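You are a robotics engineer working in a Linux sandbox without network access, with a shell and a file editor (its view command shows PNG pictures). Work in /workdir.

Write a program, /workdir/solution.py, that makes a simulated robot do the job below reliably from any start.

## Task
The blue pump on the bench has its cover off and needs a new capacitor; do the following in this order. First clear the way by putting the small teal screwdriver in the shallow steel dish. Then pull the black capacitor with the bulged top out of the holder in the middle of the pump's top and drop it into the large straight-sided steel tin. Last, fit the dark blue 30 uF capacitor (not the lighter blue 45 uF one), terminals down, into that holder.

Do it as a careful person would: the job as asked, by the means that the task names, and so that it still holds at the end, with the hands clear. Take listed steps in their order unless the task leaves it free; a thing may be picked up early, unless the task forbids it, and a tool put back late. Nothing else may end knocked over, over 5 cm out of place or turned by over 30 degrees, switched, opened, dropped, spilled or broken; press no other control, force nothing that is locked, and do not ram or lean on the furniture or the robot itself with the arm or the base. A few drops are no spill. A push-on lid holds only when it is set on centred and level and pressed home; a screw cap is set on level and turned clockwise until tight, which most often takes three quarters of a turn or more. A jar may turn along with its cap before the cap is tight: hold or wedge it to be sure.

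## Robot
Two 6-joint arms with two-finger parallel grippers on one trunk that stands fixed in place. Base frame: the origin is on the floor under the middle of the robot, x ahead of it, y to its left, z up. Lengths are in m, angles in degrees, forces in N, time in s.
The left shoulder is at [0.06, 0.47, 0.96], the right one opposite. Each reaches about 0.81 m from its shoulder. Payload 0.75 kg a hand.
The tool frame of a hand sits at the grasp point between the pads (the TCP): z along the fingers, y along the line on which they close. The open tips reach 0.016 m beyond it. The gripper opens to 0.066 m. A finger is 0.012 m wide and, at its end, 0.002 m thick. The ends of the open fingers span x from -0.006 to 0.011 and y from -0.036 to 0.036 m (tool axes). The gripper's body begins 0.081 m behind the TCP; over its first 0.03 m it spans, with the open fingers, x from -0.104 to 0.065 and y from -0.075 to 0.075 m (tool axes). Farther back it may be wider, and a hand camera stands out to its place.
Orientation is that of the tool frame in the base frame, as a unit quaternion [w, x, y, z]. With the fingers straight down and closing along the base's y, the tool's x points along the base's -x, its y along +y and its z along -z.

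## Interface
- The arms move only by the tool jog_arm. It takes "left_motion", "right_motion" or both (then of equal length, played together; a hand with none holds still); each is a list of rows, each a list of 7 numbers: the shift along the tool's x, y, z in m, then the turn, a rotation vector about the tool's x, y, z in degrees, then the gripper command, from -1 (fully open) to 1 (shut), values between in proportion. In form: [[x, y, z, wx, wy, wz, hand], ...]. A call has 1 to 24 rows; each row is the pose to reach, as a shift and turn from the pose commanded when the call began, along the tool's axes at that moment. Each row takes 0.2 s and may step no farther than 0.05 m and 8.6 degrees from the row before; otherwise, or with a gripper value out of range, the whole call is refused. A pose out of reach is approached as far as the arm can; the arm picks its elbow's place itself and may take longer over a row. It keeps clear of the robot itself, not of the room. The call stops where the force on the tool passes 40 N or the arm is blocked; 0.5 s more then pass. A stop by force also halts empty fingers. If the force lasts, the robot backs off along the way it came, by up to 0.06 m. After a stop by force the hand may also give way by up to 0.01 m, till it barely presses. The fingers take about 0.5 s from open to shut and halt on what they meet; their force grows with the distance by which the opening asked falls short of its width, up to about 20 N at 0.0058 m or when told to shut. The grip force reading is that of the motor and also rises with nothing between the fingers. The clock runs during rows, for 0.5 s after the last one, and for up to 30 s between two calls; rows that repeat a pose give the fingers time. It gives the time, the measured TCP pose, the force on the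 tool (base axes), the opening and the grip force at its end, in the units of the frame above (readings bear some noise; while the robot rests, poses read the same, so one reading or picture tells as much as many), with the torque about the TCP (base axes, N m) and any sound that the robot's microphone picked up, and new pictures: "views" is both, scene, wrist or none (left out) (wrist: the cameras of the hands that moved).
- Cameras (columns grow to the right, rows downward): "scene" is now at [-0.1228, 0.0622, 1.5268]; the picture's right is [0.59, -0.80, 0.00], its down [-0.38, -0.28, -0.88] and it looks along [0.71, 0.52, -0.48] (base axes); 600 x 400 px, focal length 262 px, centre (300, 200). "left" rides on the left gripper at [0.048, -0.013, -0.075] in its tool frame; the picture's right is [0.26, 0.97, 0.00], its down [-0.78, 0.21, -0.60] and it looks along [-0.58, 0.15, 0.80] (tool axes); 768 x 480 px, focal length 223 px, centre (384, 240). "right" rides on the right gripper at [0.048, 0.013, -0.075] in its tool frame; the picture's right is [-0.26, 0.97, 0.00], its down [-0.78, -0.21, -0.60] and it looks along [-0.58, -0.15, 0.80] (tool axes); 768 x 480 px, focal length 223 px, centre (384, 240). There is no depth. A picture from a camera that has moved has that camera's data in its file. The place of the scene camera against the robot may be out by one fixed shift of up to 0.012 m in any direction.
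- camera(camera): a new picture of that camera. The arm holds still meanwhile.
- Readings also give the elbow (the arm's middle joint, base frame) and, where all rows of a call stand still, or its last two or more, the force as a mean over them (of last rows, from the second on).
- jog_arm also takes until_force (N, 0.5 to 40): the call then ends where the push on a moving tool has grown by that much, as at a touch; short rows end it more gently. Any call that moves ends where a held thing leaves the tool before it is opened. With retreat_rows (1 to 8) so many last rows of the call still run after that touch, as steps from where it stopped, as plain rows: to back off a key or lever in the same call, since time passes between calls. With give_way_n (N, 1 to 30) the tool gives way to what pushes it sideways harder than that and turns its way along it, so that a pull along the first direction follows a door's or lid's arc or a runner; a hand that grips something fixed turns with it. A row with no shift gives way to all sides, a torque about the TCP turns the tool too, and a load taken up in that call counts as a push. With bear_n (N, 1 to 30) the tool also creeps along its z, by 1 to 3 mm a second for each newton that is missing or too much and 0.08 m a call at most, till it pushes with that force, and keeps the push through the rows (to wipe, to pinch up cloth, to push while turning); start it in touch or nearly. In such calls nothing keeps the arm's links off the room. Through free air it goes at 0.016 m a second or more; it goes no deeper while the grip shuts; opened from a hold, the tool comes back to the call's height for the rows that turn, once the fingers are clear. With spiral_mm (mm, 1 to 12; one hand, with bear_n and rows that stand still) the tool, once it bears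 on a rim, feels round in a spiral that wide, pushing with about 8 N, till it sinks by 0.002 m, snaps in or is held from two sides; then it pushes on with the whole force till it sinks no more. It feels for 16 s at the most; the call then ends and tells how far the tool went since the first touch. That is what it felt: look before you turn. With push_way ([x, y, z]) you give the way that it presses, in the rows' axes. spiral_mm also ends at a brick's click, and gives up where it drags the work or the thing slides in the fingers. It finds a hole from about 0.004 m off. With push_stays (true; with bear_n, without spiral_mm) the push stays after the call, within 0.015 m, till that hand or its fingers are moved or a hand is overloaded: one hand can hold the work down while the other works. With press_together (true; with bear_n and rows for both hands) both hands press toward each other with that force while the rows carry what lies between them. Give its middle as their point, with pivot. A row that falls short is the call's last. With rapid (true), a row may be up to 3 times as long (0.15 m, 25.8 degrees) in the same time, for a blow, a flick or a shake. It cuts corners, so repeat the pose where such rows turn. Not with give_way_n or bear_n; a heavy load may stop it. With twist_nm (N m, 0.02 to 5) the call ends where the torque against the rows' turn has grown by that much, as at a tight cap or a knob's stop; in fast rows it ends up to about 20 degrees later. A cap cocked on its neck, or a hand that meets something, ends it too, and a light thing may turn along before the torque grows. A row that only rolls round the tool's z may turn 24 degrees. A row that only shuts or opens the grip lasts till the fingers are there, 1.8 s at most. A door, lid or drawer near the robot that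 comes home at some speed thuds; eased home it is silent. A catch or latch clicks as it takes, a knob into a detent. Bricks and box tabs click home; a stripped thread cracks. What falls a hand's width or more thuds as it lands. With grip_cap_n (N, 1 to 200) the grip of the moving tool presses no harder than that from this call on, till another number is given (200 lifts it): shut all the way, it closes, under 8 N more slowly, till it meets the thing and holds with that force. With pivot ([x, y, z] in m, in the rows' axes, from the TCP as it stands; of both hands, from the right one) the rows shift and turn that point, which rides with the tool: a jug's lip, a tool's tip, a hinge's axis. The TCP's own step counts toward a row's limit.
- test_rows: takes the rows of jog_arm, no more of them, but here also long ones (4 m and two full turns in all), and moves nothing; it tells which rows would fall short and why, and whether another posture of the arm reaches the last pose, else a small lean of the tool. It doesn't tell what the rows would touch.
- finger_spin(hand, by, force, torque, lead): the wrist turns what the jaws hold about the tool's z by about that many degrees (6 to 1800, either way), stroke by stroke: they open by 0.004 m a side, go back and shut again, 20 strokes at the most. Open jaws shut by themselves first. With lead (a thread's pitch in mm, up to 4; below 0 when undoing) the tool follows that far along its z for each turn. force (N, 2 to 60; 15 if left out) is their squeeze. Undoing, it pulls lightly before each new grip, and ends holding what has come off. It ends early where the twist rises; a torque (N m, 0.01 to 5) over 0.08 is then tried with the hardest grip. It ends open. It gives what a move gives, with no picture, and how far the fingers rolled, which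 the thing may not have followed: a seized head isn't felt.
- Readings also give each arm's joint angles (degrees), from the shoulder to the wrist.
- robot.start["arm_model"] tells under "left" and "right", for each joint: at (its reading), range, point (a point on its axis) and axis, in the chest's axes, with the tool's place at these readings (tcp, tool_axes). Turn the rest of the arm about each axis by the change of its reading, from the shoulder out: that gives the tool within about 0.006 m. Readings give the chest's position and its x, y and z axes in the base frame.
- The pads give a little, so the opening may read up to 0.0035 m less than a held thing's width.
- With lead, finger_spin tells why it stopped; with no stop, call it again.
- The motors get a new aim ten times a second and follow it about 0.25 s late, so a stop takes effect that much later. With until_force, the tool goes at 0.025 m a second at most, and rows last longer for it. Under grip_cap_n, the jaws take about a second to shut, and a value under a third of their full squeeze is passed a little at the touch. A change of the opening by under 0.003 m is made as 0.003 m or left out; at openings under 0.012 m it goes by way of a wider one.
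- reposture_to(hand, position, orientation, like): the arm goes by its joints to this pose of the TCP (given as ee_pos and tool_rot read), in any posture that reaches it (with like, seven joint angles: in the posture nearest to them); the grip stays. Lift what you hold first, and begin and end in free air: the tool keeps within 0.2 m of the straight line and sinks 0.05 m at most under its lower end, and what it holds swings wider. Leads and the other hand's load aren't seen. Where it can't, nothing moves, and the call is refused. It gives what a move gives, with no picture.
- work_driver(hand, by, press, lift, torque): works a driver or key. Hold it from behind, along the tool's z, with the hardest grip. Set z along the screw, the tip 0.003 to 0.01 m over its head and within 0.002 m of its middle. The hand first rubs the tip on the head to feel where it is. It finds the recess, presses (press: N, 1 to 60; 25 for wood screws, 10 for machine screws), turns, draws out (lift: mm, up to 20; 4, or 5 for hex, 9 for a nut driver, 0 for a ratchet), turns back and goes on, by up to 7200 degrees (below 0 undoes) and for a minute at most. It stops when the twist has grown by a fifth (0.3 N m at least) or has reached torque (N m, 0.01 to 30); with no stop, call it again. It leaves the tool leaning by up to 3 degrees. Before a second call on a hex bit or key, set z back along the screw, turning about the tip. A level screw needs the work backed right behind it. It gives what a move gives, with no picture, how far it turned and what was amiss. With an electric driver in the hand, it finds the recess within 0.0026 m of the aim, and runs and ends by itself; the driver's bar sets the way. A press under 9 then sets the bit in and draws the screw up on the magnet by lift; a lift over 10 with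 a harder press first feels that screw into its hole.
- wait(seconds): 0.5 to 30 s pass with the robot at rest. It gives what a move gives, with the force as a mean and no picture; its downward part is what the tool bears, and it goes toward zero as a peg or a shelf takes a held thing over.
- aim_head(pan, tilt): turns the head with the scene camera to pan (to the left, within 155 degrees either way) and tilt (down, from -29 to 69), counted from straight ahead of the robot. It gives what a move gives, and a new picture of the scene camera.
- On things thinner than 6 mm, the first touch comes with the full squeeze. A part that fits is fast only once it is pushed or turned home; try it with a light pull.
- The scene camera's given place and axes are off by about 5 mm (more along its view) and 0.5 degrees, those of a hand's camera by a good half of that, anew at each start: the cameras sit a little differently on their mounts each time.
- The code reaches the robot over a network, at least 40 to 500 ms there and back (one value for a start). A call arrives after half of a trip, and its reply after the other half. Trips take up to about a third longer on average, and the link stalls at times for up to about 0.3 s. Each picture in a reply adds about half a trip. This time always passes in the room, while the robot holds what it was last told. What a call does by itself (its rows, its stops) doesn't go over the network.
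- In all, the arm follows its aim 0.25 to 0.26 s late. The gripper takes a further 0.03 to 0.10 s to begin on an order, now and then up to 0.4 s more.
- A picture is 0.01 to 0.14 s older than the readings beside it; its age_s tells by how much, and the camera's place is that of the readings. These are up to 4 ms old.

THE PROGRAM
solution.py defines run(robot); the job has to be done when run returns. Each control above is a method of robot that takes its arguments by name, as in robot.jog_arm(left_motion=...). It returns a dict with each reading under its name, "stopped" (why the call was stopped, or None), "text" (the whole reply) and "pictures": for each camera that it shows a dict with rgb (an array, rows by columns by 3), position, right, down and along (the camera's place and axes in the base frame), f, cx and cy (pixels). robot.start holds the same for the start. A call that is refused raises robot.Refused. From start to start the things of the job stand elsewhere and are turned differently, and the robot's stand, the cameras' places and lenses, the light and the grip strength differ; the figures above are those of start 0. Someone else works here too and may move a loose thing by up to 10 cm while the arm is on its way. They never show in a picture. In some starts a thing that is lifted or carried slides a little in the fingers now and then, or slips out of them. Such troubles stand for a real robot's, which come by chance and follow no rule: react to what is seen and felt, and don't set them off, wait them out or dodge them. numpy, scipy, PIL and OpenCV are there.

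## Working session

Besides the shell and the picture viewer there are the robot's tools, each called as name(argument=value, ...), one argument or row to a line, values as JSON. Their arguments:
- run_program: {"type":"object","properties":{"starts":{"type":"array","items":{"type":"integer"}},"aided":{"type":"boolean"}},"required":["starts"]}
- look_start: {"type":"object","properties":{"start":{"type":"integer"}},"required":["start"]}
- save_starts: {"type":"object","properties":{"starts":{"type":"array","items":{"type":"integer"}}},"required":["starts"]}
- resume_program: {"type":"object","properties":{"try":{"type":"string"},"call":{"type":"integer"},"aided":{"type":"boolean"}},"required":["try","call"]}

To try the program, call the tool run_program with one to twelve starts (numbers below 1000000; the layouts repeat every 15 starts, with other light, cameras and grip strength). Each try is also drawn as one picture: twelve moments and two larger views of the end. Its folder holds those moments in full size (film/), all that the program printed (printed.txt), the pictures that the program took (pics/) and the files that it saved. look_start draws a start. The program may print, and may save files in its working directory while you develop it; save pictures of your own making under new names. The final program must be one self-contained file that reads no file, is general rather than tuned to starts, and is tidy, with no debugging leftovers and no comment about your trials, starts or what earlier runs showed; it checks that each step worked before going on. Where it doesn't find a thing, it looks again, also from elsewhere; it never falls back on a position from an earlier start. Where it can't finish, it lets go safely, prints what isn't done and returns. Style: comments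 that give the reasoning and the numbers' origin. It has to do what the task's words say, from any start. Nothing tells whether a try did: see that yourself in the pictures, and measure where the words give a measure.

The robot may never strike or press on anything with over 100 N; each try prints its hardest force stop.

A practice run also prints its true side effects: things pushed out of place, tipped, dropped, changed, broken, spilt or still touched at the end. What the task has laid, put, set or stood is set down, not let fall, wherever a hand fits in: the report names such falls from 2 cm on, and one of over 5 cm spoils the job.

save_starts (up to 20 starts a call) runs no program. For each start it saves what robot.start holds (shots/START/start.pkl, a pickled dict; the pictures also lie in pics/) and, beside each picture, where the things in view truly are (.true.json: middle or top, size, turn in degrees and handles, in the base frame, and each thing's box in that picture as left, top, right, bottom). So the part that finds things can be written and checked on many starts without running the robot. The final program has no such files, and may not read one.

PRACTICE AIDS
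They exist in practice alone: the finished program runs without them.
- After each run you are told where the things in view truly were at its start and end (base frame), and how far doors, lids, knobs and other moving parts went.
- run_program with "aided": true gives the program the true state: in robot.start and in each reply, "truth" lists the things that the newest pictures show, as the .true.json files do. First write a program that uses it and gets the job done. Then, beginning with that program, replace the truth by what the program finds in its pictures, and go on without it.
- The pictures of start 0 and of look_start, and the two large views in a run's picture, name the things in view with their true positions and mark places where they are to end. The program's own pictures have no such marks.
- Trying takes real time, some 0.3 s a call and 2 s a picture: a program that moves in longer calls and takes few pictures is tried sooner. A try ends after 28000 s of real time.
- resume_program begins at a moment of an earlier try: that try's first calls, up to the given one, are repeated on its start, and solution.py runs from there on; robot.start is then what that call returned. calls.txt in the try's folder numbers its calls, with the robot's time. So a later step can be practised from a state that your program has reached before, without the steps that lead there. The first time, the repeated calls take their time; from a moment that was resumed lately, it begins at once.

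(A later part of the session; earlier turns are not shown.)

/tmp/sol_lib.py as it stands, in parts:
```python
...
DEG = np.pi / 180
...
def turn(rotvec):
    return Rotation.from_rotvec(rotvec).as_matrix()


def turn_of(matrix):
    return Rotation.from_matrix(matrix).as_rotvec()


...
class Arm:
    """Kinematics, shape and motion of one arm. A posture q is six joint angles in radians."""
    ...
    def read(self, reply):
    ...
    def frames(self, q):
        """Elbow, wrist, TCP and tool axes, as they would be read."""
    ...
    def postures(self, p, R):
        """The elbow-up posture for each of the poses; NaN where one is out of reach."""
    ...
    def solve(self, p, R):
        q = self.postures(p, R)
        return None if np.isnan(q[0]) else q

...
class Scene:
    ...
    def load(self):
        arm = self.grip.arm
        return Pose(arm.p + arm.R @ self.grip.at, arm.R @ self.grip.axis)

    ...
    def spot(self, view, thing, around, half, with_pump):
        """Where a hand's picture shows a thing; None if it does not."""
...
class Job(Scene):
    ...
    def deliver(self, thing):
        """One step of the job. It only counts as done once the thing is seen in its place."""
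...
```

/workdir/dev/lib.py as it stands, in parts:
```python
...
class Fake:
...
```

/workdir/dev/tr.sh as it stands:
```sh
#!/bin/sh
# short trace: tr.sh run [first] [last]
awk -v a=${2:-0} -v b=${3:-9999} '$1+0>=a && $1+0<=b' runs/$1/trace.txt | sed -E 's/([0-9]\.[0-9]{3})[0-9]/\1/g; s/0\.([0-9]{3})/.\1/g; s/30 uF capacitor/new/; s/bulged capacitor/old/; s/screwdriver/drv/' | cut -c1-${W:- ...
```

```bash
cd /workdir && W=150 dev/tr.sh 035_start231 36 | grep -v deck; python3 - <<'E'
from dev.replay import *
log=pickle.load(open('runs/035_start231/r_log.pkl','rb'))
np.set_printoptions(precision=3,suppress=True,linewidth=220)
for i,(n,kw,o) in enumerate(log):
    if i>=34 and 'left_motion' in kw:
        r=np.array(kw['left_motion'])
        print(i,'%.1f'%o['t'],len(r),np.round(r[-1,:3]*1000),'p',np.array(o['left_ee_pos']),'F',o['left_wrist_force'],'q',np.round(np.array(o['left_joint angles'])[[0,1,3,4,5,6]]),'w',o['left_gripper_width'],(o['stopped'] or '')[:60])
E
```

```text
36 holder old 0.93 [-.000 .000 -.002] [.003 -.005 1.000]
36 plan 1.92 0.62 1.30 left 36.00 0.00  True [.432 -.160 .785] 0.03 -48.00
38 holder old 0.86 [-.000 .001 -.002] [.001 -.013 .999]
41 holder old 0.94 [.000 .001 -.003] [-.005 -.041 .999]
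46 load 0.96 [-.044 -.002 .035] [.814 .020 -.580]
46 slid 26.35
47 trouble the left arm was stopped in row 1 (left hand): the held thing left the tool; the commanded pose is now the measured one
49 plan 2.02 0.66 1.36 left 36.00 0.00  True [.432 -.160 .785] 0.03 -48.00
51 holder old 0.90 [-.000 .000 -.002] [.001 -.006 1.000]
51 plan 2.05 0.65 1.40 left 36.00 0.00  True [.432 -.160 .785] 0.05 -72.00
54 holder old 0.78 [-.000 .000 -.003] [-.004 -.012 .999]
56 holder old 0.85 [-.000 .000 -.003] [.009 -.018 .999]
61 load 0.67 [-.021 -.000 .019] [.815 -.007 -.578]
61 slid -0.37
62 plan 1.62 None 1.62 left 35.37 0.00  True [.432 -.160 .785] 0.05 -71.69
65 load 0.81 [-.022 -.000 .020] [.809 -.021 -.586]
65 tin 0.52 1.00 [.421 -.137 .867]
65 plan 1.33 None 1.33 left 35.91 0.00  True [.421 -.137 .785] 0.05 -77.09
66 trouble the left arm was stopped in row 3 (left hand): the force on the tool passed its limit at 40 N (the readings are from after the stop); the c
67 plan 1.42 None 1.42 left 35.91 0.00  True [.421 -.137 .785] 0.05 -83.09
68 trouble the left arm was stopped in row 3 (left hand): the force on the tool passed its limit at 40 N (the readings are from after the stop); the c
68 plan 1.31 None 1.31 left 35.91 0.00  True [.421 -.137 .785] 0.05 -77.09
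69 trouble the left arm was stopped in row 2 (left hand): the force on the tool passed its limit at 40 N (the readings are from after the stop); the c
70 plan 0 None 0.43 left 35.91 0.00  False [.443 .411 .780] 0.00 54.91
71 plan 0 None 0.41 left 35.91 0.00  False [.443 .411 .780] 0.00 54.91
72 plan 0 None 0.40 left 35.91 0.00  False [.443 .411 .780] 0.00 54.91
73 plan 0 None 0.40 left 35.91 0.00  False [.443 .411 .780] 0.00 54.91
34 68.0 18 [-69.  32. -24.] p [0.495 0.269 1.214] F [-10.3, 0.6, -7.5] q [ 15.  -4.  81.  28.  56. 123.] w 0.066 
35 69.6 4 [ -1. -17.  -6.] p [0.504 0.281 1.221] F [-8.0, 1.4, -3.9] q [ 13.  -4.  81.  31.  55. 144.] w 0.066 
37 72.0 2 [-22.  -0.  68.] p [0.537 0.253 1.173] F [0.0, 0.9, 4.8] q [ 16.   2.  82.  31.  47. 143.] w 0.0611 
39 74.4 4 [-11.  -3.  40.] p [0.561 0.234 1.141] F [2.0, 0.4, 6.9] q [ 18.   7.  83.  32.  40. 142.] w 0.0611 
40 75.4 1 [  9.   0. -18.] p [0.56  0.237 1.139] F [16.1, -6.5, 4.7] q [ 18.   7.  83.  33.  41. 140.] w 0.0611 
42 77.3 1 [-4. -2. 23.] p [0.567 0.231 1.134] F [-14.9, 6.6, -5.6] q [ 18.   9.  82.  32.  40. 141.] w 0.0611 
43 78.3 1 [-10.   1.   6.] p [0.568 0.23  1.13 ] F [2.0, 0.1, 7.2] q [ 18.   9.  83.  33.  39. 141.] w 0.0611 
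44 80.2 4 [0. 0. 0.] p [0.568 0.23  1.129] F [-2.5, 1.3, 2.1] q [ 18.   9.  83.  33.  38. 141.] w 0.0393 
45 81.5 3 [ 29.   2. -18.] p [0.566 0.228 1.155] F [-18.0, 4.7, -10.7] q [ 18.   9.  78.  30.  44. 144.] w 0.0399 
47 83.0 10 [0. 0. 0.] p [0.566 0.23  1.158] F [-1.9, -0.1, -1.2] q [ 18.   9.  77.  29.  44. 145.] w 0.0 stopped in row 1 (left hand): the held thing left the tool; 
48 85.0 4 [0. 0. 0.] p [0.566 0.23  1.158] F [-2.7, 0.6, -1.2] q [ 18.   9.  77.  29.  44. 145.] w 0.0611 
49 86.8 5 [ 22.   2. -63.] p [0.54  0.253 1.196] F [4.2, -2.8, -5.8] q [ 16.   3.  77.  29.  50. 146.] w 0.0611 
50 88.3 2 [ -8.   2. -50.] p [0.506 0.282 1.225] F [15.8, -5.1, 8.7] q [ 13.  -4.  80.  32.  54. 144.] w 0.066 
52 90.8 3 [-23. -16.  77.] p [0.545 0.262 1.174] F [-16.7, 1.7, -8.8] q [ 11.   7.  77.  43.  57. 126.] w 0.0611 
53 91.7 1 [3. 1. 5.] p [0.547 0.259 1.173] F [-13.2, 4.6, -4.6] q [ 11.   7.  77.  44.  56. 125.] w 0.0611 
55 94.3 4 [-20.   1.  41.] p [0.561 0.237 1.141] F [-0.8, 1.9, 3.9] q [ 14.  11.  78.  44.  52. 124.] w 0.0611 
57 96.1 1 [ 5. -3.  9.] p [0.57  0.232 1.135] F [-17.7, 5.7, -6.8] q [ 14.  12.  77.  44.  50. 124.] w 0.0611 
58 97.1 1 [ 3.  6. -8.] p [0.569 0.231 1.13 ] F [18.2, -4.1, 6.0] q [ 14.  13.  78.  44.  50. 124.] w 0.0611 
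59 98.9 4 [0. 0. 0.] p [0.569 0.23  1.13 ] F [19.9, -4.1, 7.3] q [ 14.  12.  78.  45.  49. 123.] w 0.0393 
60 100.3 3 [19. -2. -7.] p [0.567 0.23  1.16 ] F [-18.7, 4.0, -11.1] q [ 14.  12.  72.  42.  53. 128.] w 0.0393 
62 102.2 3 [ 22.   2. -12.] p [0.566 0.228 1.186] F [-18.9, 5.3, -12.0] q [ 14.  13.  66.  40.  58. 132.] w 0.0393 
63 104.4 6 [166. 123.  -3.] p [0.518 0.086 1.324] F [-23.0, 11.8, -18.1] q [ 29.  22.  38.  45.  54. 137.] w 0.0393 
64 107.5 11 [-276.  204.  248.] p [ 0.432 -0.168  0.993] F [-19.1, 27.7, -4.0] q [ 56.  54.  32.  21.  40. 155.] w 0.0393 
66 109.4 3 [-14.  -1. -31.] p [ 0.429 -0.161  0.973] F [-19.7, 25.6, -4.1] q [ 55.  53.  39.  27.  38. 147.] w 0.0393 stopped in row 3 (left hand): the force on the tool passed i
67 111.2 5 [ 34.   2. -23.] p [ 0.427 -0.163  1.014] F [-19.2, 27.9, -6.3] q [ 56.  55.  27.  22.  48. 153.] w 0.0393 
68 112.6 3 [-11.   0. -25.] p [ 0.422 -0.158  0.984] F [-20.0, 27.1, -4.5] q [ 55.  54.  33.  28.  46. 145.] w 0.0393 stopped in row 3 (left hand): the force on the tool passed i
69 114.0 2 [  8.  -3. -32.] p [ 0.422 -0.152  0.964] F [-19.2, 27.2, -3.3] q [ 54.  52.  40.  31.  42. 142.] w 0.0393 stopped in row 2 (left hand): the force on the tool passed i
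70 115.7 5 [ 33.   2. -25.] p [ 0.421 -0.154  1.002] F [-18.9, 27.4, -5.6] q [ 54.  56.  25.  25.  54. 149.] w 0.0393 
71 118.8 18 [   7.  -86. -153.] p [ 0.431 -0.136  1.007] F [-20.6, 27.6, -7.6] q [ 54.  53.  28.  20.  55. 134.] w 0.0393 stopped in row 5 (left hand): the force on the tool passed i
72 121.8 18 [ -34.  -89. -152.] p [ 0.439 -0.123  0.999] F [-2.9, 5.5, 1.4] q [ 54.  52.  30.  17.  56. 124.] w 0.0393 stopped in row 4 (left hand): the force on the tool passed i
73 125.2 18 [ -58.  -85. -164.] p [ 0.449 -0.108  0.992] F [-20.9, 28.4, -7.8] q [ 53.  51.  32.  13.  57. 112.] w 0.0393 stopped in row 4 (left hand): the force on the tool passed i
74 128.3 18 [-109.  -90. -210.] p [ 0.48  -0.064  1.018] F [-3.9, 5.2, 1.7] q [51. 46. 35.  3. 60. 85.] w 0.0393 stopped in row 7 (left hand): the force on the tool passed i
75 130.3 3 [  2. -24. -93.] p [ 0.458 -0.039  1.076] F [6.5, -8.3, -4.1] q [51. 40. 34.  3. 69. 85.] w 0.0393 
76 134.3 16 [-255.  181. -415.] p [0.445 0.445 1.3  ] F [12.4, -0.7, 14.6] q [  1. -19.  79.   6.  64.  93.] w 0.0393 
77 135.9 4 [-35.  83.  29.] p [0.423 0.471 1.214] F [12.7, -0.1, 9.7] q [ -0. -20.  90.   0.  70.  85.] w 0.0393 
```

View /workdir/runs/035_start231/film.png

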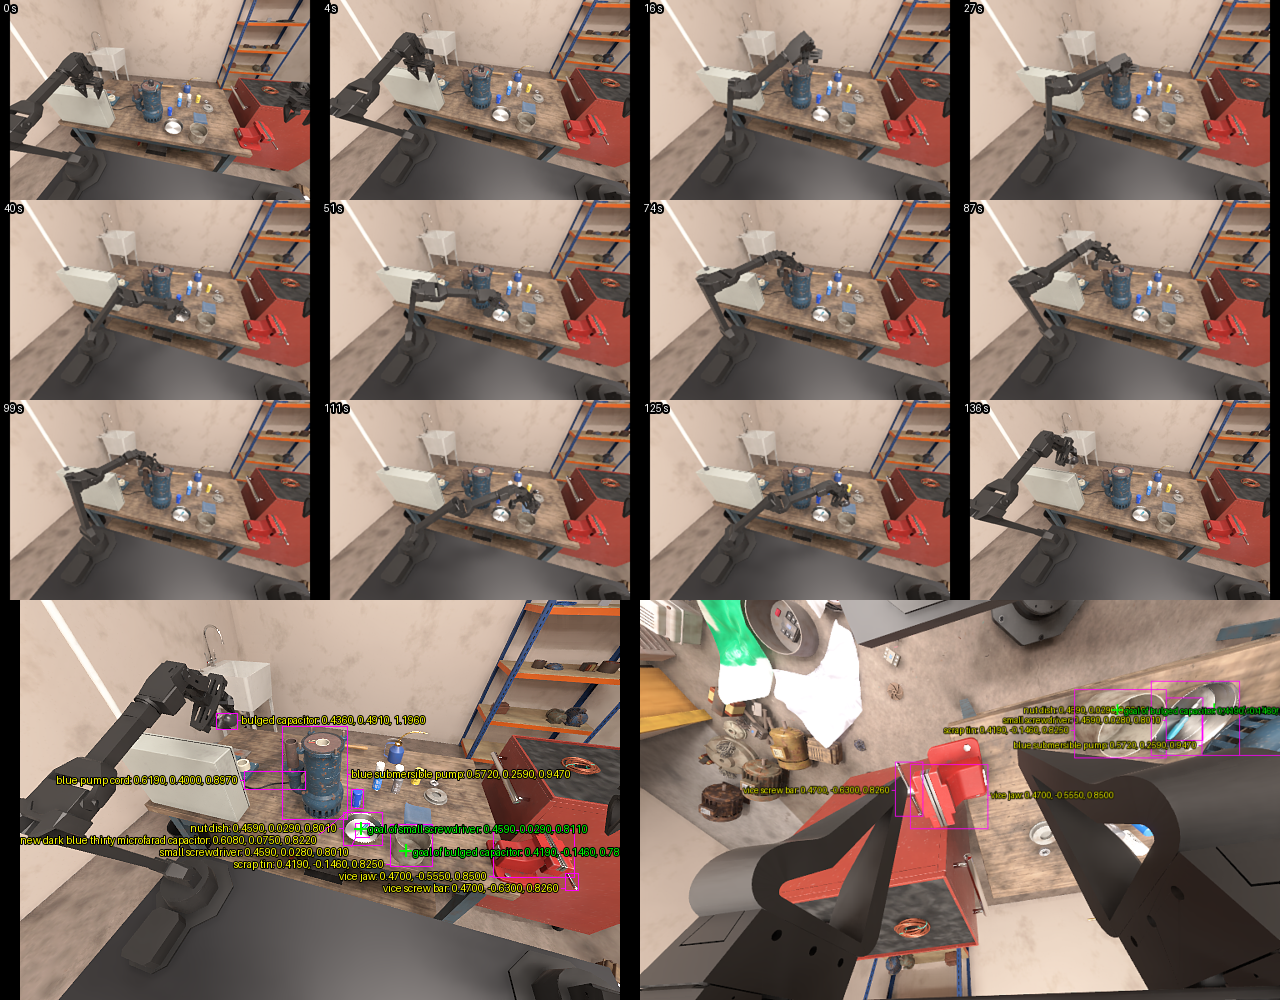

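```bash
cd /workdir && cat > dev/t81.py <<'E'
from dev.replay import *
import glob
out=[]
for run in sorted(glob.glob('runs/0[23]*')):
    try: log=pickle.load(open(run+'/r_log.pkl','rb'))
    except Exception as e: continue
    prev=log[0][2]
    for i,(n,kw,o) in enumerate(log):
        for s in ('left','right'):
            if s+'_motion' in kw:
                out.append(dict(run=run[5:],i=i,s=s,q=np.array(o[s+'_joint angles'])[[0,1,3,4,5,6]],q0=np.array(prev[s+'_joint angles'])[[0,1,3,4,5,6]],F=np.array(o[s+'_wrist_force']),M=np.array(o[s+'_moment']),p=np.array(o[s+'_ee_pos']),stop=o['stopped'] or '',rows=np.array(kw[s+'_motion']),opt=[k for k in kw if 'motion' not in k],w=o[s+'_gripper_width']))
        if 'left_ee_pos' in o: prev=o
pickle.dump(out,open('pics/force.pkl','wb')); print(len(out))
E
python3 -m dev.t81; python3 - <<'E'
import pickle,numpy as np
np.set_printoptions(precision=1,suppress=True,linewidth=220)
out=pickle.load(open('/workdir/pics/force.pkl','rb'))
for d in out:
    if 'force on the tool' in d['stop']:
        lv=np.percentile([np.linalg.norm(e['F']) for e in out if e['run']==d['run'] and e['s']==d['s'] and e['q'][2]>60],90)
        print(d['run'],d['i'],d['s'],d['q0'][1:3],d['q'][1:3],'%.0f'%np.linalg.norm(d['F']),'level %.0f'%lv,len(d['rows']),d['stop'][11:17],d['p'].round(2).tolist(),d['w'])
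q=np.array([d['q'][2] for d in out]); F=np.array([np.linalg.norm(d['F']) for d in out])
for a in range(20,120,8):
    m=(q>=a)&(q<a+8)
    if m.sum(): print(a,m.sum(),np.percentile(F[m],(50,90,99,100)))
E
```

```text
11578
021_start9 60 left [13.4 54.6] [33.9 36. ] 38 level 21 5 row 5  [0.47, 0.8, 1.08] 0.0626
021_start9 61 left [33.9 36. ] [32.6 44.2] 18 level 21 4 row 4  [0.49, 0.8, 1.05] 0.063
021_start9 62 left [32.6 44.2] [35.5 46.3] 11 level 21 4 row 4  [0.49, 0.81, 1.02] 0.0612
021_start9 64 left [40.5 25.7] [38.5 40.4] 30 level 21 4 row 4  [0.5, 0.82, 1.02] 0.0619
021_start9 65 left [38.5 40.4] [37.5 42.2] 29 level 21 3 row 3  [0.5, 0.82, 1.02] 0.0619
021_start9 66 left [37.5 42.2] [33.  50.4] 12 level 21 3 row 3  [0.5, 0.82, 1.02] 0.0619
021_start9 68 left [35.9 34. ] [38.6 40.9] 16 level 21 4 row 4  [0.5, 0.82, 1.02] 0.0619
021_start9 69 left [38.6 40.9] [34.2 48.2] 28 level 21 3 row 3  [0.5, 0.82, 1.02] 0.0619
021_start9 71 left [37.  32.3] [37.1 43.1] 30 level 21 4 row 4  [0.49, 0.82, 1.02] 0.0619
021_start9 72 left [37.1 43.1] [31.8 53. ] 13 level 21 3 row 3  [0.5, 0.82, 1.02] 0.0612
021_start9 74 left [34.3 37.5] [33.9 49.1] 26 level 21 4 row 4  [0.5, 0.82, 1.02] 0.0616
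023_start1 13 left [19.8 61.7] [19.7 61.6] 8 level 27 1 row 1  [0.45, 0.03, 1.12] 0.0315
023_start14 21 right [29. 51.] [32.  44.3] 27 level 20 3 row 3  [0.51, -0.04, 1.12] 0.0086
023_start14 22 right [32.  44.3] [31.8 44.4] 6 level 20 3 row 3  [0.51, -0.04, 1.12] 0.0086
023_start14 23 right [31.8 44.4] [31.5 44.9] 25 level 20 3 row 3  [0.51, -0.04, 1.12] 0.0086
023_start14 24 right [31.5 44.9] [31.9 43.5] 11 level 20 3 row 3  [0.51, -0.04, 1.12] 0.0095
023_start14 25 right [31.9 43.5] [30.1 46.8] 13 level 20 14 row 2  [0.51, -0.04, 1.12] 0.0097
023_start4 20 left [15.5 64. ] [15. 65.] 18 level 21 2 row 2  [0.5, 0.21, 1.12] 0.0086
023_start4 21 left [15. 65.] [18.  58.6] 26 level 21 5 row 4  [0.5, 0.21, 1.12] 0.0
023_start8 21 left [-8.2 93.2] [-8.1 93.1] 3 level 22 2 row 2  [0.32, 0.76, 1.12] 0.0079
023_start8 22 left [-8.1 93.1] [-5.1 88.8] 16 level 22 5 row 5  [0.32, 0.76, 1.12] 0.0076
023_start8 23 left [-5.1 88.8] [-5.  86.4] 6 level 22 2 row 2  [0.32, 0.75, 1.13] 0.0
026_start12 27 left [21.3 62.8] [21.2 63.1] 5 level 23 1 row 1  [0.49, 0.12, 1.11] 0.0319
029_start9 100 left [63.9 34.9] [62.7 35.4] 5 level 23 2 row 2  [0.59, 0.05, 0.83] 0.0395
030_start6 76 left [58.9 31.6] [50.6 30.9] 19 level 21 22 row 18 [0.56, -0.03, 1.02] 0.0466
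030_start6 77 left [50.6 30.9] [47.6 31. ] 23 level 21 7 row 3  [0.55, -0.02, 1.05] 0.0
030_start6 79 left [48.1 30.7] [46.6 33.4] 32 level 21 5 row 4  [0.54, -0.02, 1.04] 0.0609
032_start3 49 left [27.7 49.2] [27.8 49.1] 17 level 18 2 row 2  [0.45, 0.02, 1.13] 0.0219
033_start216 61 left [51.9 33.8] [51.8 41.1] 8 level 25 1 row 1  [0.43, -0.16, 0.98] 0.0391
034_start224 72 right [13.3 79. ] [43.2 35.6] 24 level 21 5 row 5  [0.56, 0.07, 1.13] 0.0611
035_start227 60 left [55.1 33.8] [55.  34.4] 24 level 22 7 row 2  [0.38, -0.2, 0.97] 0.0393
035_start231 66 left [54.4 32.1] [52.6 39.1] 33 level 22 3 row 3  [0.43, -0.16, 0.97] 0.0393
035_start231 68 left [54.7 26.8] [53.7 33.4] 34 level 22 3 row 3  [0.42, -0.16, 0.98] 0.0393
035_start231 69 left [53.7 33.4] [52.1 40.2] 33 level 22 2 row 2  [0.42, -0.15, 0.96] 0.0393
035_start231 71 left [56.  24.8] [52.8 28.2] 35 level 22 18 row 5  [0.43, -0.14, 1.01] 0.0393
035_start231 72 left [52.8 28.2] [51.7 30.4] 6 level 22 18 row 4  [0.44, -0.12, 1.0] 0.0393
035_start231 73 left [51.7 30.4] [50.9 31.8] 36 level 22 18 row 4  [0.45, -0.11, 0.99] 0.0393
035_start231 74 left [50.9 31.8] [46. 35.] 7 level 22 18 row 7  [0.48, -0.06, 1.02] 0.0393
20 25 [20.8 31.2 34.3 34.4]
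28 117 [23.5 34.4 38.  38.9]
36 440 [23.6 32.8 36.5 39. ]
44 796 [23.4 30.3 34.3 36.1]
52 1170 [18.9 27.4 30.5 33.7]
60 1528 [18.3 24.8 29.8 39. ]
68 1423 [16.1 22.4 25.1 27.7]
76 1510 [13.8 20.4 22.9 25. ]
84 1850 [14.2 18.  21.  23.2]
92 833 [ 9.4 17.3 20.1 38.2]
100 680 [ 9.  16.1 18.6 19.7]
108 366 [10.2 15.5 18.6 25.3]
116 304 [ 9.6 14.6 26.7 35.9]
```

```bash
cd /workdir && cat > dev/t82.py <<'E'
from dev.replay import *
np.set_printoptions(precision=2,suppress=True,linewidth=220)
out=pickle.load(open('pics/force.pkl','rb'))
start=pickle.load(open('runs/035_start231/r_log.pkl','rb'))[0][2]
arms={s:Arm(Fake(start),s) for s in ('left','right')}
def jac(arm,q):
    p,R=arm.frames(q)[2:]
    J=[]
    for st in np.eye(6)*1e-5:
        p1,R1=arm.frames(q+st)[2:]; J.append(np.r_[p1-p,turn_of(R1@R.T)]/1e-5)
    return np.array(J).T
for d in out:
    arm=arms[d['s']]; q=d['q']*arm.signs*DEG; d['J']=jac(arm,q); d['tau']=d['J'].T@np.r_[d['F'],d['M']]; d['dq']=(d['q']-d['q0'])*arm.signs
pickle.dump(out,open('pics/force.pkl','wb'))
E
python3 -m dev.t82; python3 - <<'E'
import pickle,numpy as np,cv2
np.set_printoptions(precision=2,suppress=True,linewidth=220)
out=[d for d in pickle.load(open('/workdir/pics/force.pkl','rb')) if not d['opt'] and not d['stop']]
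q=np.array([d['q'] for d in out]); tau=np.array([d['tau'] for d in out]); dq=np.array([d['dq'] for d in out])
for j in range(6):
    for sg in (1,-1):
        print('joint',j,'dir',sg,end=': ')
        for a in (20,36,44,52,68,84):
            m=(dq[:,j]*sg>1.5)&(dq[:,j]*sg<12)&(q[:,2]>=a)&(q[:,2]<a+(16 if a in(20,52,68,84) else 8))
            print(np.percentile(tau[m,j],(10,50,90)) if m.sum()>3 else '-',end=' ')
        print()
for d in pickle.load(open('/workdir/pics/force.pkl','rb')):
    if d['run']=='035_start231' and d['i']>=58: print(d['i'],d['q'],d['dq'],d['tau'],'%.0f'%np.linalg.norm(d['F']))
E
```

```text
joint 0 dir 1: [-1.2  -0.49  1.02] [-1.61 -0.38  1.  ] [-2.75 -0.05  3.7 ] [-1.79 -0.27  2.08] [-1.49 -0.31  1.55] [-1.03 -0.37  1.64] 
joint 0 dir -1: [-0.56  0.46  3.11] [-0.32  1.04  3.14] [-1.98  0.55  3.02] [-1.38  0.64  2.5 ] [-1.53  0.29  1.71] [-1.21  0.3   1.13] 
joint 1 dir 1: [-2.14  1.92  3.72] [-2.68  1.9   3.37] [-2.22  1.46  3.11] [-2.86  0.72  2.6 ] [-2.93  0.55  1.83] [-2.85 -1.29  1.65] 
joint 1 dir -1: [0.54 4.29 5.44] [-1.68  4.03  6.04] [-1.12  3.85  5.75] [-0.3   3.67  5.18] [-0.09  2.97  4.69] [-0.65  2.7   3.96] 
joint 2 dir 1: [-6.78 -3.66  1.46] [-6.47 -3.64  1.1 ] [-6.6  -3.66 -1.32] [-5.55 -3.   -1.62] [-5.1  -3.17 -1.81] [-4.87 -3.09 -1.78] 
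joint 2 dir -1: [-2.15  2.78  5.32] [-2.09  4.74  6.43] [2.01 4.75 6.59] [2.29 4.64 6.39] [2.21 4.34 5.93] [1.97 3.63 5.54] 
joint 3 dir 1: [-0.32 -0.12  0.08] [-0.51 -0.02  0.43] [-0.67 -0.19  0.3 ] [-0.87 -0.13  0.61] [-0.74 -0.02  0.83] [-0.75  0.19  0.83] 
joint 3 dir -1: [-0.33 -0.03  0.29] [-1.01 -0.04  0.21] [-0.48 -0.11  0.47] [-0.68 -0.11  0.41] [-0.7  -0.15  0.5 ] [-0.66 -0.15  0.51] 
joint 4 dir 1: [-1.74  2.28  5.6 ] [-1.47  4.23  5.78] [-2.93  2.65  5.27] [-3.45  2.81  4.54] [-3.55  0.63  3.63] [-3.3   0.06  2.94] 
joint 4 dir -1: [-4.23  1.04  5.07] [-4.67  0.87  5.71] [-5.24  1.07  5.15] [-4.34 -0.33  4.21] [-3.51 -0.28  3.79] [-2.98 -0.51  2.95] 
joint 5 dir 1: [-0.03 -0.    0.01] [-0.06 -0.03  0.03] [-0.05 -0.    0.05] [-0.06  0.    0.06] [-0.06 -0.    0.05] [-0.05  0.01  0.06] 
joint 5 dir -1: [-0.07 -0.03  0.01] [-0.06 -0.01  0.06] [-0.09 -0.01  0.06] [-0.07 -0.01  0.07] [-0.06 -0.    0.05] [-0.07 -0.02  0.06] 
58 [ 14.3  12.6  77.6  44.3  49.6 123.7] [-0.2  0.1  0.8 -0.3 -0.6  0.3] [ 2.02  0.12 -4.35 -0.47 -3.06  0.06] 20
59 [ 14.4  12.4  78.   44.8  49.  123.1] [-0.1 -0.2  0.4 -0.5 -0.6  0.6] [ 2.39 -0.28 -5.06 -0.52 -3.39  0.11] 22
60 [ 14.4  12.3  72.3  41.6  53.4 127.8] [-0.  -0.1 -5.7  3.2  4.4 -4.7] [-2.24  2.02  6.02  0.8   3.75 -0.05] 22
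62 [ 14.5  13.3  66.   39.6  57.6 131.7] [-0.1  1.  -6.3  2.   4.2 -3.9] [-1.7   1.89  5.82  0.87  3.91 -0.01] 23
63 [ 28.9  22.   38.2  45.3  54.  137. ] [-14.4   8.7 -27.8  -5.7  -3.6  -5.3] [-3.57  1.41  4.97  0.33  5.67  0.06] 32
64 [ 56.1  54.4  32.1  21.   40.4 154.6] [-27.2  32.4  -6.1  24.3 -13.6 -17.6] [-2.01  2.06  5.18 -0.04  4.93 -0.02] 34
66 [ 55.4  52.6  39.1  26.6  37.5 147.4] [ 0.7 -1.8  7.  -5.6 -2.9  7.2] [-2.83  2.31  5.52  0.03  4.41 -0.05] 33
67 [ 55.5  54.7  26.8  22.2  47.6 153.4] [ -0.1   2.1 -12.3   4.4  10.1  -6. ] [-1.82  2.52  4.97  0.    4.95 -0.03] 34
68 [ 54.7  53.7  33.4  28.   45.9 145.1] [ 0.8 -1.   6.6 -5.8 -1.7  8.3] [-2.61  2.12  5.22  0.05  4.92 -0.03] 34
69 [ 54.4  52.1  40.2  30.6  42.1 141.7] [ 0.3 -1.6  6.8 -2.6 -3.8  3.4] [-1.96  1.93  5.58  0.29  4.66 -0.01] 33
70 [ 54.5  56.   24.8  25.2  53.8 149.4] [ -0.1   3.9 -15.4   5.4  11.7  -7.7] [-1.79  2.35  4.7  -0.02  5.1  -0.06] 34
71 [ 53.9  52.8  28.2  20.5  54.9 133.8] [ 0.6 -3.2  3.4  4.7  1.1 15.6] [-2.12  3.49  5.99  0.22  5.71  0.09] 35
72 [ 53.5  51.7  30.4  17.   55.7 123.7] [ 0.4 -1.1  2.2  3.5  0.8 10.1] [ 0.3  -0.87  0.37  0.17  1.07  0.05] 6
73 [ 53.   50.9  31.8  12.9  57.2 111.9] [ 0.5 -0.8  1.4  4.1  1.5 11.8] [-0.93  3.97  6.89  0.28  6.03  0.03] 36
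74 [51.  46.  35.   3.4 60.2 84.9] [ 2.  -4.9  3.2  9.5  3.  27. ] [ 0.08 -1.15  0.37  0.08  1.18  0.04] 7
75 [51.1 39.7 34.4  3.3 68.9 85.4] [-0.1 -6.3 -0.6  0.1  8.7 -0.5] [ 0.08  3.52  0.52  0.13 -1.54  0.  ] 11
76 [  1.1 -18.9  79.3   5.8  63.8  92.8] [ 50.  -58.6  44.9  -2.5  -5.1  -7.4] [ 0.02 -1.01 -5.37 -0.15 -3.4   0.04] 19
77 [ -0.3 -20.1  89.8   0.4  70.1  84.7] [ 1.4 -1.2 10.5  5.4  6.3  8.1] [-0.08 -0.65 -4.94 -0.19 -3.54 -0.07] 16
```

```bash
cd /workdir && cat > dev/t83.py <<'E'
import pickle,numpy as np
from scipy.optimize import least_squares
np.set_printoptions(precision=2,suppress=True,linewidth=220)
out=[d for d in pickle.load(open('/workdir/pics/force.pkl','rb')) if not d['opt'] and not d['stop']]
sel=[d for d in out if (np.abs(d['dq'][[1,2]])>1.5).all() and len(d['rows'])<=5 and np.abs(d['dq']).max()<15]
print(len(sel))
J=np.array([d['J'] for d in sel]); F=np.array([d['F'] for d in sel]); M=np.array([d['M'] for d in sel]); dq=np.array([d['dq'] for d in sel])
S=-np.tanh(dq/0.5); q=np.array([d['q'] for d in sel])
def est(x,J,S):
    tau=S*x[:6]; tau[:,1]+=x[8]; tau[:,2]+=x[9]
    Jv=J[:,:3]
    return np.linalg.solve(Jv@Jv.transpose(0,2,1)+x[6]**2*np.eye(3),(Jv@tau[...,None]))[...,0]
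def est6(x,J,S):
    tau=S*x[:6]; tau[:,1]+=x[8]; tau[:,2]+=x[9]
    return np.linalg.solve(J@J.transpose(0,2,1)+np.diag([x[6]**2]*3+[x[7]**2]*3),(J@tau[...,None]))[:,:3,0]
for f in (est,est6):
    r=least_squares(lambda x:(f(x,J,S)-F).ravel(),[1,3,3,.3,.3,.1,.03,.1,0,0],loss='soft_l1')
    e=np.linalg.norm(f(r.x,J,S)-F,axis=1); print(np.round(r.x,3),np.percentile(e,(50,90)))
print(np.percentile(np.linalg.norm(M,axis=1),(50,90,99)))
for a in (1,-1):
  for b in (1,-1):
    print('shoulder',a,'elbow',b,[ (lo,int(m.sum()),np.round(np.percentile(np.linalg.norm(F[m],axis=1),(50,95))).tolist()) for lo in (20,30,40,50,60,70) for m in [(dq[:,1]*a>0)&(dq[:,2]*b>0)&(q[:,2]>=lo)&(q[:,2]<lo+10)] if m.sum()])
E
python3 -m dev.t83
```

```text
1710
[ 0.3   2.74  4.25  0.52  0.67 -0.21  0.    0.52  0.6   0.29] [ 4.34 11.23]
[ 0.26  2.68  2.1   0.09  0.24 -0.02  0.03  0.14  0.77  0.28] [1.59 3.66]
[0.36 0.44 0.49]
shoulder 1 elbow 1 [(30, 2, [8.0, 9.0]), (40, 6, [7.0, 10.0]), (50, 24, [7.0, 10.0]), (60, 43, [7.0, 8.0]), (70, 76, [7.0, 8.0])]
shoulder 1 elbow -1 [(20, 1, [34.0, 34.0]), (30, 11, [34.0, 35.0]), (40, 71, [29.0, 33.0]), (50, 130, [25.0, 28.0]), (60, 116, [22.0, 25.0]), (70, 51, [19.0, 22.0])]
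shoulder -1 elbow 1 [(40, 16, [31.0, 34.0]), (50, 25, [28.0, 31.0]), (60, 63, [24.0, 27.0]), (70, 81, [22.0, 24.0])]
shoulder -1 elbow -1 [(20, 1, [8.0, 8.0]), (30, 2, [10.0, 10.0]), (40, 17, [9.0, 11.0]), (50, 50, [9.0, 11.0]), (60, 48, [9.0, 10.0]), (70, 59, [9.0, 10.0])]
```

```bash
cd /workdir && cat >> dev/t83.py <<'E'
x=r.x
allo=[d for d in pickle.load(open('/workdir/pics/force.pkl','rb')) if not d['opt']]
pred=np.linalg.norm(est6(x,J,S),axis=1); act=np.linalg.norm(F,axis=1)
scale={}
for k in {(d['run'],d['s']) for d in sel}:
    m=np.array([(d['run'],d['s'])==k for d in sel])&(pred>14)
    if m.sum()>2: scale[k]=np.median(act[m]/pred[m])
print('scales',np.percentile(list(scale.values()),(0,10,50,90,100)))
from dev.replay import *
start=pickle.load(open('runs/035_start231/r_log.pkl','rb'))[0][2]
arms={s:Arm(Fake(start),s) for s in ('left','right')}
def jac(arm,q):
    p,R=arm.frames(q)[2:]
    return np.array([np.r_[p1-p,turn_of(R1@R.T)]/1e-5 for st in np.eye(6)*1e-5 for p1,R1 in [arm.frames(q+st)[2:]]]).T
def worst(arm,q,sg=1):
    return np.linalg.norm(est6(x,jac(arm,q)[None],np.array([[0,sg,-sg,0,sg,0.]])))
for e in (24,30,36,42,48,54,60):
    print(e,[[round(worst(arms['left'],np.array([0,50,e,0,w,0])*DEG,sg)) for sg in (1,-1)] for w in (12,25,40,60,80)])
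rows=[]
for d in allo:
    arm=arms[d['s']]
    if d['q0'][2]>44 or d['run']<'024': continue
    q0=d['q0']*arm.signs*DEG; p0,R0=arm.frames(q0)[2:]; qs=[q0]
    for row in d['rows']: qs.append(arm.postures(p0+R0@row[:3],R0@turn(row[3:6]*DEG)))
    qs=np.array(qs); st=np.diff(qs,axis=0)/DEG; best=None
    for k in range(len(st)):
        if st[k,2]>.2 and st[k,1]<-.1 and qs[k,2]<44*DEG:
            v=(worst(arm,qs[k])*scale.get((d['run'],d['s']),1),st[k,2],st[k,1],qs[k,2]/DEG,k)
            best=v if best is None or v[0]>best[0] else best
    if best: rows.append((best,d['run'],d['i'],'STOP '+d['stop'][11:17] if 'force' in d['stop'] else '',len(d['rows'])))
print(len(rows))
for b,*o in sorted(rows,key=lambda r:-r[0][0])[:60]: print(np.round(b,1),*o)
E
python3 -m dev.t83 | tail -70
```

```text
shoulder -1 elbow -1 [(20, 1, [8.0, 8.0]), (30, 2, [10.0, 10.0]), (40, 17, [9.0, 11.0]), (50, 50, [9.0, 11.0]), (60, 48, [9.0, 10.0]), (70, 59, [9.0, 10.0])]
scales [0.68 0.9  1.   1.08 1.15]
24 [[47, 44], [44, 41], [40, 37], [36, 33], [34, 32]]
30 [[46, 42], [43, 40], [41, 38], [37, 35], [36, 34]]
36 [[41, 38], [40, 37], [38, 35], [36, 33], [35, 33]]
42 [[37, 34], [36, 33], [34, 32], [33, 31], [32, 30]]
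48 [[33, 30], [32, 30], [31, 29], [30, 28], [30, 28]]
54 [[29, 27], [29, 27], [28, 26], [28, 26], [27, 26]]
60 [[27, 25], [26, 24], [26, 24], [25, 24], [25, 24]]
223
[42.8  6.6 -3.1 29.3  0. ] 033_start216 63  2
[41.6  8.3 -3.2 33.8  0. ] 033_start216 61 STOP row 1  1
[41.1  0.4 -0.9 33.8  0. ] 035_start227 59  2
[40.7  3.1 -0.4 28.2  1. ] 027_start12 146  10
[40.7  0.4 -0.6 33.8  2. ] 035_start227 57  3
[40.6  2.6 -1.9 34.4  0. ] 035_start227 61  5
[39.6  5.  -4.  35.6  0. ] 034_start224 73  5
[39.6  0.9 -0.9 39.7  2. ] 033_start216 91  5
[39.3  4.7 -5.8 26.4  2. ] 031_start14 183  6
[39.3  2.2 -3.9 32.1  0. ] 026_start1 414  6
[39.2  8.5 -3.4 29.5  0. ] 030_start1 23  4
[39.2  0.9 -0.9 39.3  2. ] 033_start216 90  18
[38.9  3.8 -4.5 35.   0. ] 024_start7 113  6
[38.7  0.3 -0.4 29.7 13. ] 026_start6 115  18
[38.7  1.3 -2.3 29.9  1. ] 026_start6 116  15
[38.3  3.  -0.4 29.6  1. ] 033_start211 46  18
[38.3  3.  -3.9 35.3  0. ] 033_start3 51  6
[38.2  0.3 -0.4 26.9 17. ] 026_start6 114  18
[38.1  5.  -4.7 38.4  0. ] 034_start224 91  5
[38.   0.4 -0.5 30.5  9. ] 035_start227 135  18
[38.   1.7 -3.1 36.   0. ] 031_start14 52  4
[37.9  0.9 -0.8 29.8  3. ] 028_start2 128  18
[37.8  1.2 -0.5 32.7  1. ] 035_start227 136  18
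[37.7  0.9 -0.6 34.9  0. ] 029_start9 100 STOP row 2  2
[37.6  8.  -5.9 35.5  0. ] 028_start2 114  4
[37.5  4.2 -1.9 41.   0. ] 033_start216 65  3
[37.5  2.5 -2.8 31.8  1. ] 029_start9 103  18
[37.4  4.9 -0.2 35.6  0. ] 026_start6 117  3
[37.3  3.2 -2.4 38.3  0. ] 028_start2 48  3
[37.2  1.2 -0.5 30.8  1. ] 033_start212 109  18
[37.2  7.3 -5.1 32.1  0. ] 035_start231 66 STOP row 3  3
[37.2  0.3 -0.5 30.4 12. ] 033_start212 108  18
[37.2  5.9 -5.7 38.9  0. ] 025_start7 50  10
[37.1  0.6 -0.4 30.   7. ] 032_start12 206  18
[37.   7.1 -4.5 26.8  0. ] 035_start231 68 STOP row 3  3
[36.9  0.6 -1.9 34.4  1. ] 033_start211 142  18
[36.8  7.2 -3.1 37.7  0. ] 026_start6 86  7
[36.8  8.2 -2.  32.1  2. ] 031_start14 117  5
[36.7  0.8 -0.9 40.3  1. ] 033_start216 89  18
[36.7  3.8 -2.7 37.3  0. ] 033_start212 52  4
[36.7  7.7 -3.4 31.3  0. ] 034_start222 16  3
[36.7  2.9 -5.5 27.9  0. ] 034_start224 206  4
[36.7  2.7 -3.8 38.   0. ] 027_start3 66  6
[36.5  2.2 -2.4 34.6  0. ] 029_start13 147  18
[36.4  8.9 -3.1 37.4  0. ] 035_start227 16  2
[36.4  2.9 -2.1 34.6  0. ] 026_start12 126  6
[36.4  0.3 -2.  26.2  0. ] 034_start224 267  18
[36.2  1.  -1.8 28.2  0. ] 035_start231 72 STOP row 4  18
[36.2  1.8 -1.  37.6  0. ] 027_start12 144  18
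[36.2  8.3 -4.4 29.4  0. ] 031_start14 292  2
[36.2  0.9 -0.7 39.2  0. ] 026_start6 110  3
[36.2  0.5 -0.3 33.2  0. ] 034_start224 269  18
[36.1  6.  -3.  39.8  0. ] 025_start7 133  14
[36.1  0.6 -0.9 27.9  4. ] 035_start231 71 STOP row 5  18
[36.1  1.3 -1.8 24.1  0. ] 033_start211 141  18
[36.1  1.5 -2.2 35.4  1. ] 032_start12 207  18
[36.1  1.  -1.9 30.4  0. ] 035_start231 73 STOP row 4  18
[36.   2.5 -3.7 40.8  0. ] 033_start211 19  6
[36.   7.7 -2.5 40.4  0. ] 025_start7 119  1
[35.9  5.5 -4.3 31.8  0. ] 031_start14 115  4
```

```bash
cd /workdir && cat dev/sim.py; cat dev/mc.py
```

```text
"""Kinematic stand-in: perfect arms, vision replaced by the truth. Tests planning on all layouts."""
import json,time,copy,sys
from dev.lib import *
import sol_lib
def truth(k): return {t['name']:t for t in json.load(open(f'/workdir/shots/{k}/pics/000_scene.true.json'))['things']}
class Sim:
    class Refused(Exception): pass
    def __init__(s,k): s.start=pickle.load(open(f'/workdir/shots/{k}/start.pkl','rb')); s.rows=0; s.gap=1
def setq(arm,q): arm.q=np.array(q); arm.read_p,arm.read_R=arm.p,arm.R=arm.frames(q)[2:]
def setup(k,seed=None):
    r=Sim(k); job=Job(r); T=truth(k); rng=np.random.default_rng(seed)
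    def send(arm,goals,**o):
        if job.deck is not None and getattr(job,'cur',None):
            sh=arm.hand(arm.width); sh=sh[sh[:,2]<-.06]; room=job.room()
            for q in goals:
                g=room.clearances(arm.body(q,sh))[:len(sh)]
                if job.held: r.out=min(getattr(r,'out',9),(arm.pose(q)[0]-job.deck)@room.back)
                if g.min()<r.gap: r.gap=g.min(); r.part=sh[g.argmin(),:3]
        r.rows+=len(goals); setq(arm,goals[-1]); arm.width=arm.opening if arm.opening else 2*job.cur.radius-.0015
    Arm.send=send
    if 'bulged capacitor' in T: job.deck=at_height(T['bulged capacitor']['centre'],DECK); job.yaw=np.array((T['bulged capacitor']['yaw']-130)*DEG)
    else: job.deck=np.array([.389,.841,DECK]); job.yaw=np.array(45*DEG)
    job.dish.at=at_height(T['nut dish']['centre'],DISH_TOP); job.tin.at=at_height(T['scrap tin']['centre'],TIN_TOP)
    job.old.pose=job.old.resting(job.deck-HOLDER_DEPTH*UP,UP); job.new.pose=job.new.resting(at_height(T[CAP]['centre'],BENCH),UP)
    job.driver.pose=Pose(job.deck+about_z(job.yaw)@[-.0235,-.049,.0068],-level(job.yaw))
    return job,r
def play(job,r):
    out=[]; t0=time.process_time()
    def see_thing(arm,thing,half):
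        z=job.level_under(thing.pose.at); ax=thing.pose.axis
        if z==DECK and not thing.blade: thing.pose=thing.resting(job.deck-HOLDER_DEPTH*UP,UP)
        else: thing.pose=thing.resting(at_height(thing.pose.at,z),UP if ax[2]>.7 else unit(ax*[1,1,0]+1e-9))
    job.see_thing=see_thing
    for n in ('see_site','hand_view'): setattr(job,n,lambda *a:None)
    job.insert=lambda thing,yaw: job.arm.slide(job.arm.p-.059*UP)
    plan=job.plan; plans=[]
    def pl(thing,*a):
        o=plan(thing,*a)
        if not job.held: plans.append(o)
        return o
    job.plan=pl
    fetch=job.fetch
    def fe(thing):
        fetch(thing); take,put=plans[-1]
        d=lambda R:'%d/%d'%(bearing(R[:,2])/DEG,np.arcsin(-R[2,2])/DEG*(1 if R[2,0]>0 else -1))
        out.append('%s %s %s>%s %.1f+%.1f%s'%(thing.name[:3],take.grip.arm.side[0],d(take.R),d(put.R),take.cost,put.cost,' d%d'%(put.drop*1e3) if put.site.final else ' via %s'%put.site.spot[:2]))
    job.fetch=fe
    def rec(thing,t): raise KeyError(t)
    job.recover=rec
    try:
        job.head_view=lambda *a:None; g=job.lookouts(); next(g); next(g)
        for t in job.things: job.cur=t; r.gap=1; job.deliver(t); out[-1]+=' g%d%s'%(r.gap*1e3,np.round(r.part*100).astype(int) if r.gap<.025 else '')
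        for a in job.arms: job.park(a)
    except (Trouble,KeyError) as e: out.append('!!! '+str(e))
    return ' | '.join(out)+' out %.2f rows %d cpu %.0f'%(getattr(r,'out',9),r.rows,time.process_time()-t0)
if __name__=='__main__':
  for k in map(int,sys.argv[1:]) if sys.argv[1:] else range(15):
    print(k,play(*setup(k)),flush=True)
"""Random resting poses: is there a plan?  mc.py what n layouts..."""
from dev.sim import *
what,n=sys.argv[1],int(sys.argv[2]); rng=np.random.default_rng(1)
def sample(job):
    th={'d':job.driver,'o':job.old,'n':job.new}[what[0]]
    if th is not job.driver: job.driver.pose=job.driver.resting(at_height(job.dish.at,DISH_FLOOR),level(np.array(0.)))
    if th is job.new: job.old.pose=job.old.resting(at_height(job.tin.at,TIN_FLOOR),UP)
    room=job.room(without=th)
    while True:
        ax=level(np.array(rng.uniform(-np.pi,np.pi)))
        if what[1]=='d': at=job.deck+np.r_[rng.uniform(-.07,.07,2),0]; ok=apart(at+.008*ax*bool(th.blade),job.deck)<.07
        elif what[1]=='s': at=at_height(job.dish.at,DISH_FLOOR)+np.r_[rng.uniform(-.06,.06,2),0]; ok=job.vessel_under(at) is job.dish
        else: at=at_height(job.deck+about_z(job.yaw)@[rng.uniform(-.2,.1),rng.uniform(-.4,.15),0],BENCH); ok=job.vessel_under(at) is None and apart(at,job.deck)>.09
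        p=th.resting(at,ax); sp=th.spheres(p.at,p.axis)
        g=(room.from_posts(sp[:,:3]+.0005*UP)-sp[:,3]).min()
        if ok and g>-.0001: th.pose=p; return th,(room.from_posts(sp[:,:3]+.012*UP)-sp[:,3]).min()
tot=bad=0
for k in map(int,sys.argv[3:]):
    for i in range(n):
        job,r=setup(k); th,g=sample(job); p=th.pose; t=time.process_time(); loc=about_z(-job.yaw)@(p.at-job.deck); head='%d uv %s hd %d gap %d'%(k,np.round(loc[:2]*1000).astype(int),(bearing(p.axis)-job.yaw+np.pi)%(2*np.pi)/DEG-180,g*1e3)
        tot+=1
        try:
            take,put=job.plan(th); g=take.grip
            if os.environ.get('V'): print(head,g.arm.side[0],'hold %.3f'%(-(g.at-[.002,0,.012])@g.axis),'tight'*g.tight,'pitch %d'%(np.arcsin(-take.R[2,2])/DEG),'%.1f+%.1f'%(take.cost,put.cost),'' if put.site.final else 'relay','%.0fs'%(time.process_time()-t),flush=True)
        except Trouble: bad+=1; print(head,'NONE %.0fs'%(time.process_time()-t),flush=True)
print(bad,'of',tot)
```

```bash
cd /workdir && python3 - <<'E'
import re
s=open('dev/sim.py').read()
s=s.replace("        r.rows+=len(goals);","        r.elb=min(getattr(r,'elb',999),min(q[2] for q in goals)/DEG)\n        r.rows+=len(goals);")
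s=s.replace("job.cur=t; r.gap=1; job.deliver(t); out[-1]+=' g%d%s'%(r.gap*1e3,","job.cur=t; r.gap=1; r.elb=999; job.deliver(t); out[-1]+=' E%d g%d%s'%(r.elb,r.gap*1e3,")
s=s.replace("' via %s'%put.site.spot[:2]","' via'")
s=s.replace("s.start=pickle.load(open(f'/workdir/shots/{k}/start.pkl','rb'))","s.start=pickle.load(open(f'/workdir/shots/{k}/start.pkl','rb'))")
open('dev/sim.py','w').write(s)
E
cat dev/lib.py | head -20; python3 -m dev.sim 2>&1 | cut -c1-250
```

```text
import glob,sys,types
sys.path.insert(0,'/workdir')
src=''.join(open(f).read() for f in sorted(glob.glob('/workdir/parts/*.py')))
import os
open('/tmp/sl%d'%os.getpid(),'w').write(src); os.replace('/tmp/sl%d'%os.getpid(),'/tmp/sol_lib.py')
sys.path.insert(0,'/tmp')
from sol_lib import *
from dev.data import *
from dev.mont import mont
np.set_printoptions(precision=2,suppress=True,linewidth=200)
class Fake:
    def __init__(s,start): s.start=start
def hand_view(d,opening=.066,grow=.002):
    a=Arm(Fake(d['start']),d['side']); sh=a.hand_shape(opening)[14:]
    sh=a.hand_shape(opening); sh=sh[sh[:,2]>-.07]
    return View(d['pic'],np.c_[d['p']+sh[:,:3]@d['R'].T,sh[:,3]+grow])
def draw(v,pts,col=(0,255,0),img=None,s=1):
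    img=cv2.resize(np.clip(v.rgb,0,255).astype(np.uint8),None,fx=s,fy=s,interpolation=cv2.INTER_CUBIC) if img is None else img
    for x,y in v.project(np.reshape(pts,(-1,3)))*s:
        if abs(x)<1e4 and abs(y)<1e4: cv2.circle(img,(int(x),int(y)),1,col,-1)
0 scr l 60/49>102/59 1.7+0.3 d0 E85 g33 | bul l 72/44>-84/44 0.7+0.8 d30 E69 g37 | 30  l 102/35>72/35 0.8+0.3 d0 E65 g25 out -0.16 rows 285 cpu 5
1 scr r 19/33>-42/53 3.4+1.1 d0 E41 g21[ 0 -3 -7] | bul l -24/35>42/35 0.7+0.1 via | bul r 36/44>-66/44 0.8+0.8 d30 E49 g26 | 30  r 78/35>36/35 0.9+0.2 via | 30  l 42/31>-59/31 0.7+0.4 d0 E23 g21[ 0 -3 -7] out -0.17 rows 651 cpu 36
2 scr l 9/46>-24/56 1.8+0.4 d0 E32 g30 | bul l -54/31>-54/31 0.6+1.4 d50 E30 g23[ -8   0 -12] | 30  r 66/35>90/35 0.9+0.2 via | 30  l -6/40>-59/40 0.9+0.2 d0 E23 g21[ -2  -6 -10] out -0.17 rows 532 cpu 12
3 scr r 19/33>138/53 3.4+1.1 d0 E40 g21[ 0 -3 -7] | bul l -24/35>42/35 0.7+0.1 via | bul r 36/44>-59/44 0.8+0.8 d30 E49 g26 | 30  r 72/35>36/35 1.1+0.2 via | 30  l 42/31>-59/31 0.7+0.4 d0 E23 g19[ -8   0 -12] out -0.19 rows 655 cpu 43
4 scr l 9/49>29/59 1.2+0.3 d0 E47 g32 | bul l 24/35>-66/35 0.7+1.3 d30 E38 g26 | 30  l 29/35>-59/35 1.5+0.3 d0 E23 g19[ -8   0 -12] out -0.16 rows 369 cpu 4
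5 scr l 60/49>108/59 1.7+0.3 d0 E85 g33 | bul l 72/44>90/44 0.7+0.8 d30 E77 g37 | 30  l 0/44>72/44 1.5+0.3 d0 E78 g22[ -8   0 -12] out -0.17 rows 316 cpu 4
6 scr l 9/46>-18/56 1.5+0.4 d0 E40 g30 | bul l -12/40>-48/40 0.7+1.0 d30 E43 g29 | 30  l 12/31>-59/31 2.7+0.4 d0 E46 g7[ -8   0 -12] out -0.15 rows 287 cpu 5
7 scr l 49/58>96/67 0.9+0.4 d0 E75 g36 | bul l 96/44>-78/44 0.8+0.8 d30 E55 g34 | 30  l 78/40>18/40 0.9+0.2 d0 E61 g24[ -8   0 -12] out -0.15 rows 285 cpu 5
8 scr l 60/49>78/59 1.7+0.4 d0 E85 g33 | bul l 72/44>-90/44 0.7+0.8 d30 E72 g37 | 30  l 84/35>72/35 0.8+0.3 d0 E54 g25 out -0.16 rows 281 cpu 4
9 scr l 4/58>-24/67 1.0+0.4 d0 E46 g36 | bul l -6/44>-78/44 0.7+0.8 d30 E55 g34 | 30  l -18/44>-59/44 1.0+0.3 d0 E51 g22[ -8   0 -12] out -0.17 rows 236 cpu 3
10 scr l 55/53>83/63 1.1+0.4 d0 E59 g34 | bul l 59/44>59/44 0.7+0.8 d30 E54 g34 | 30  l 36/44>18/44 1.1+0.3 d0 E44 g21[ -8   0 -12] out -0.13 rows 304 cpu 3
11 scr l 49/58>90/67 0.9+0.4 d0 E75 g36 | bul l 96/44>72/44 0.8+0.8 d30 E55 g34 | 30  l 96/40>18/40 0.9+0.2 d0 E49 g30 out -0.16 rows 274 cpu 3
12 scr l 9/46>-36/56 1.8+0.4 d0 E32 g30 | bul l -18/40>36/40 0.6+0.1 via | bul r 90/44>-54/44 0.8+0.8 d30 E45 g29 | 30  l -6/44>-54/44 1.2+0.4 d0 E38 g22[ -2  -6 -10] out -0.15 rows 470 cpu 8
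13 scr l 55/49>90/59 1.2+0.3 d0 E76 g32 | bul l 66/44>-72/44 0.7+0.8 d30 E62 g35 | 30  l 0/48>66/48 1.2+0.5 d0 E64 g32 out -0.13 rows 265 cpu 4
14 scr r 19/38>-47/48 3.2+0.8 d0 E39 g25 | bul r 36/15>-59/31 3.5+1.4 d30 E44 g2[ -2   2 -10] | 30  r 96/20>54/20 3.4+2.8 d0 E24 g3[ -8   0 -12] out -0.16 rows 365 cpu 19
```

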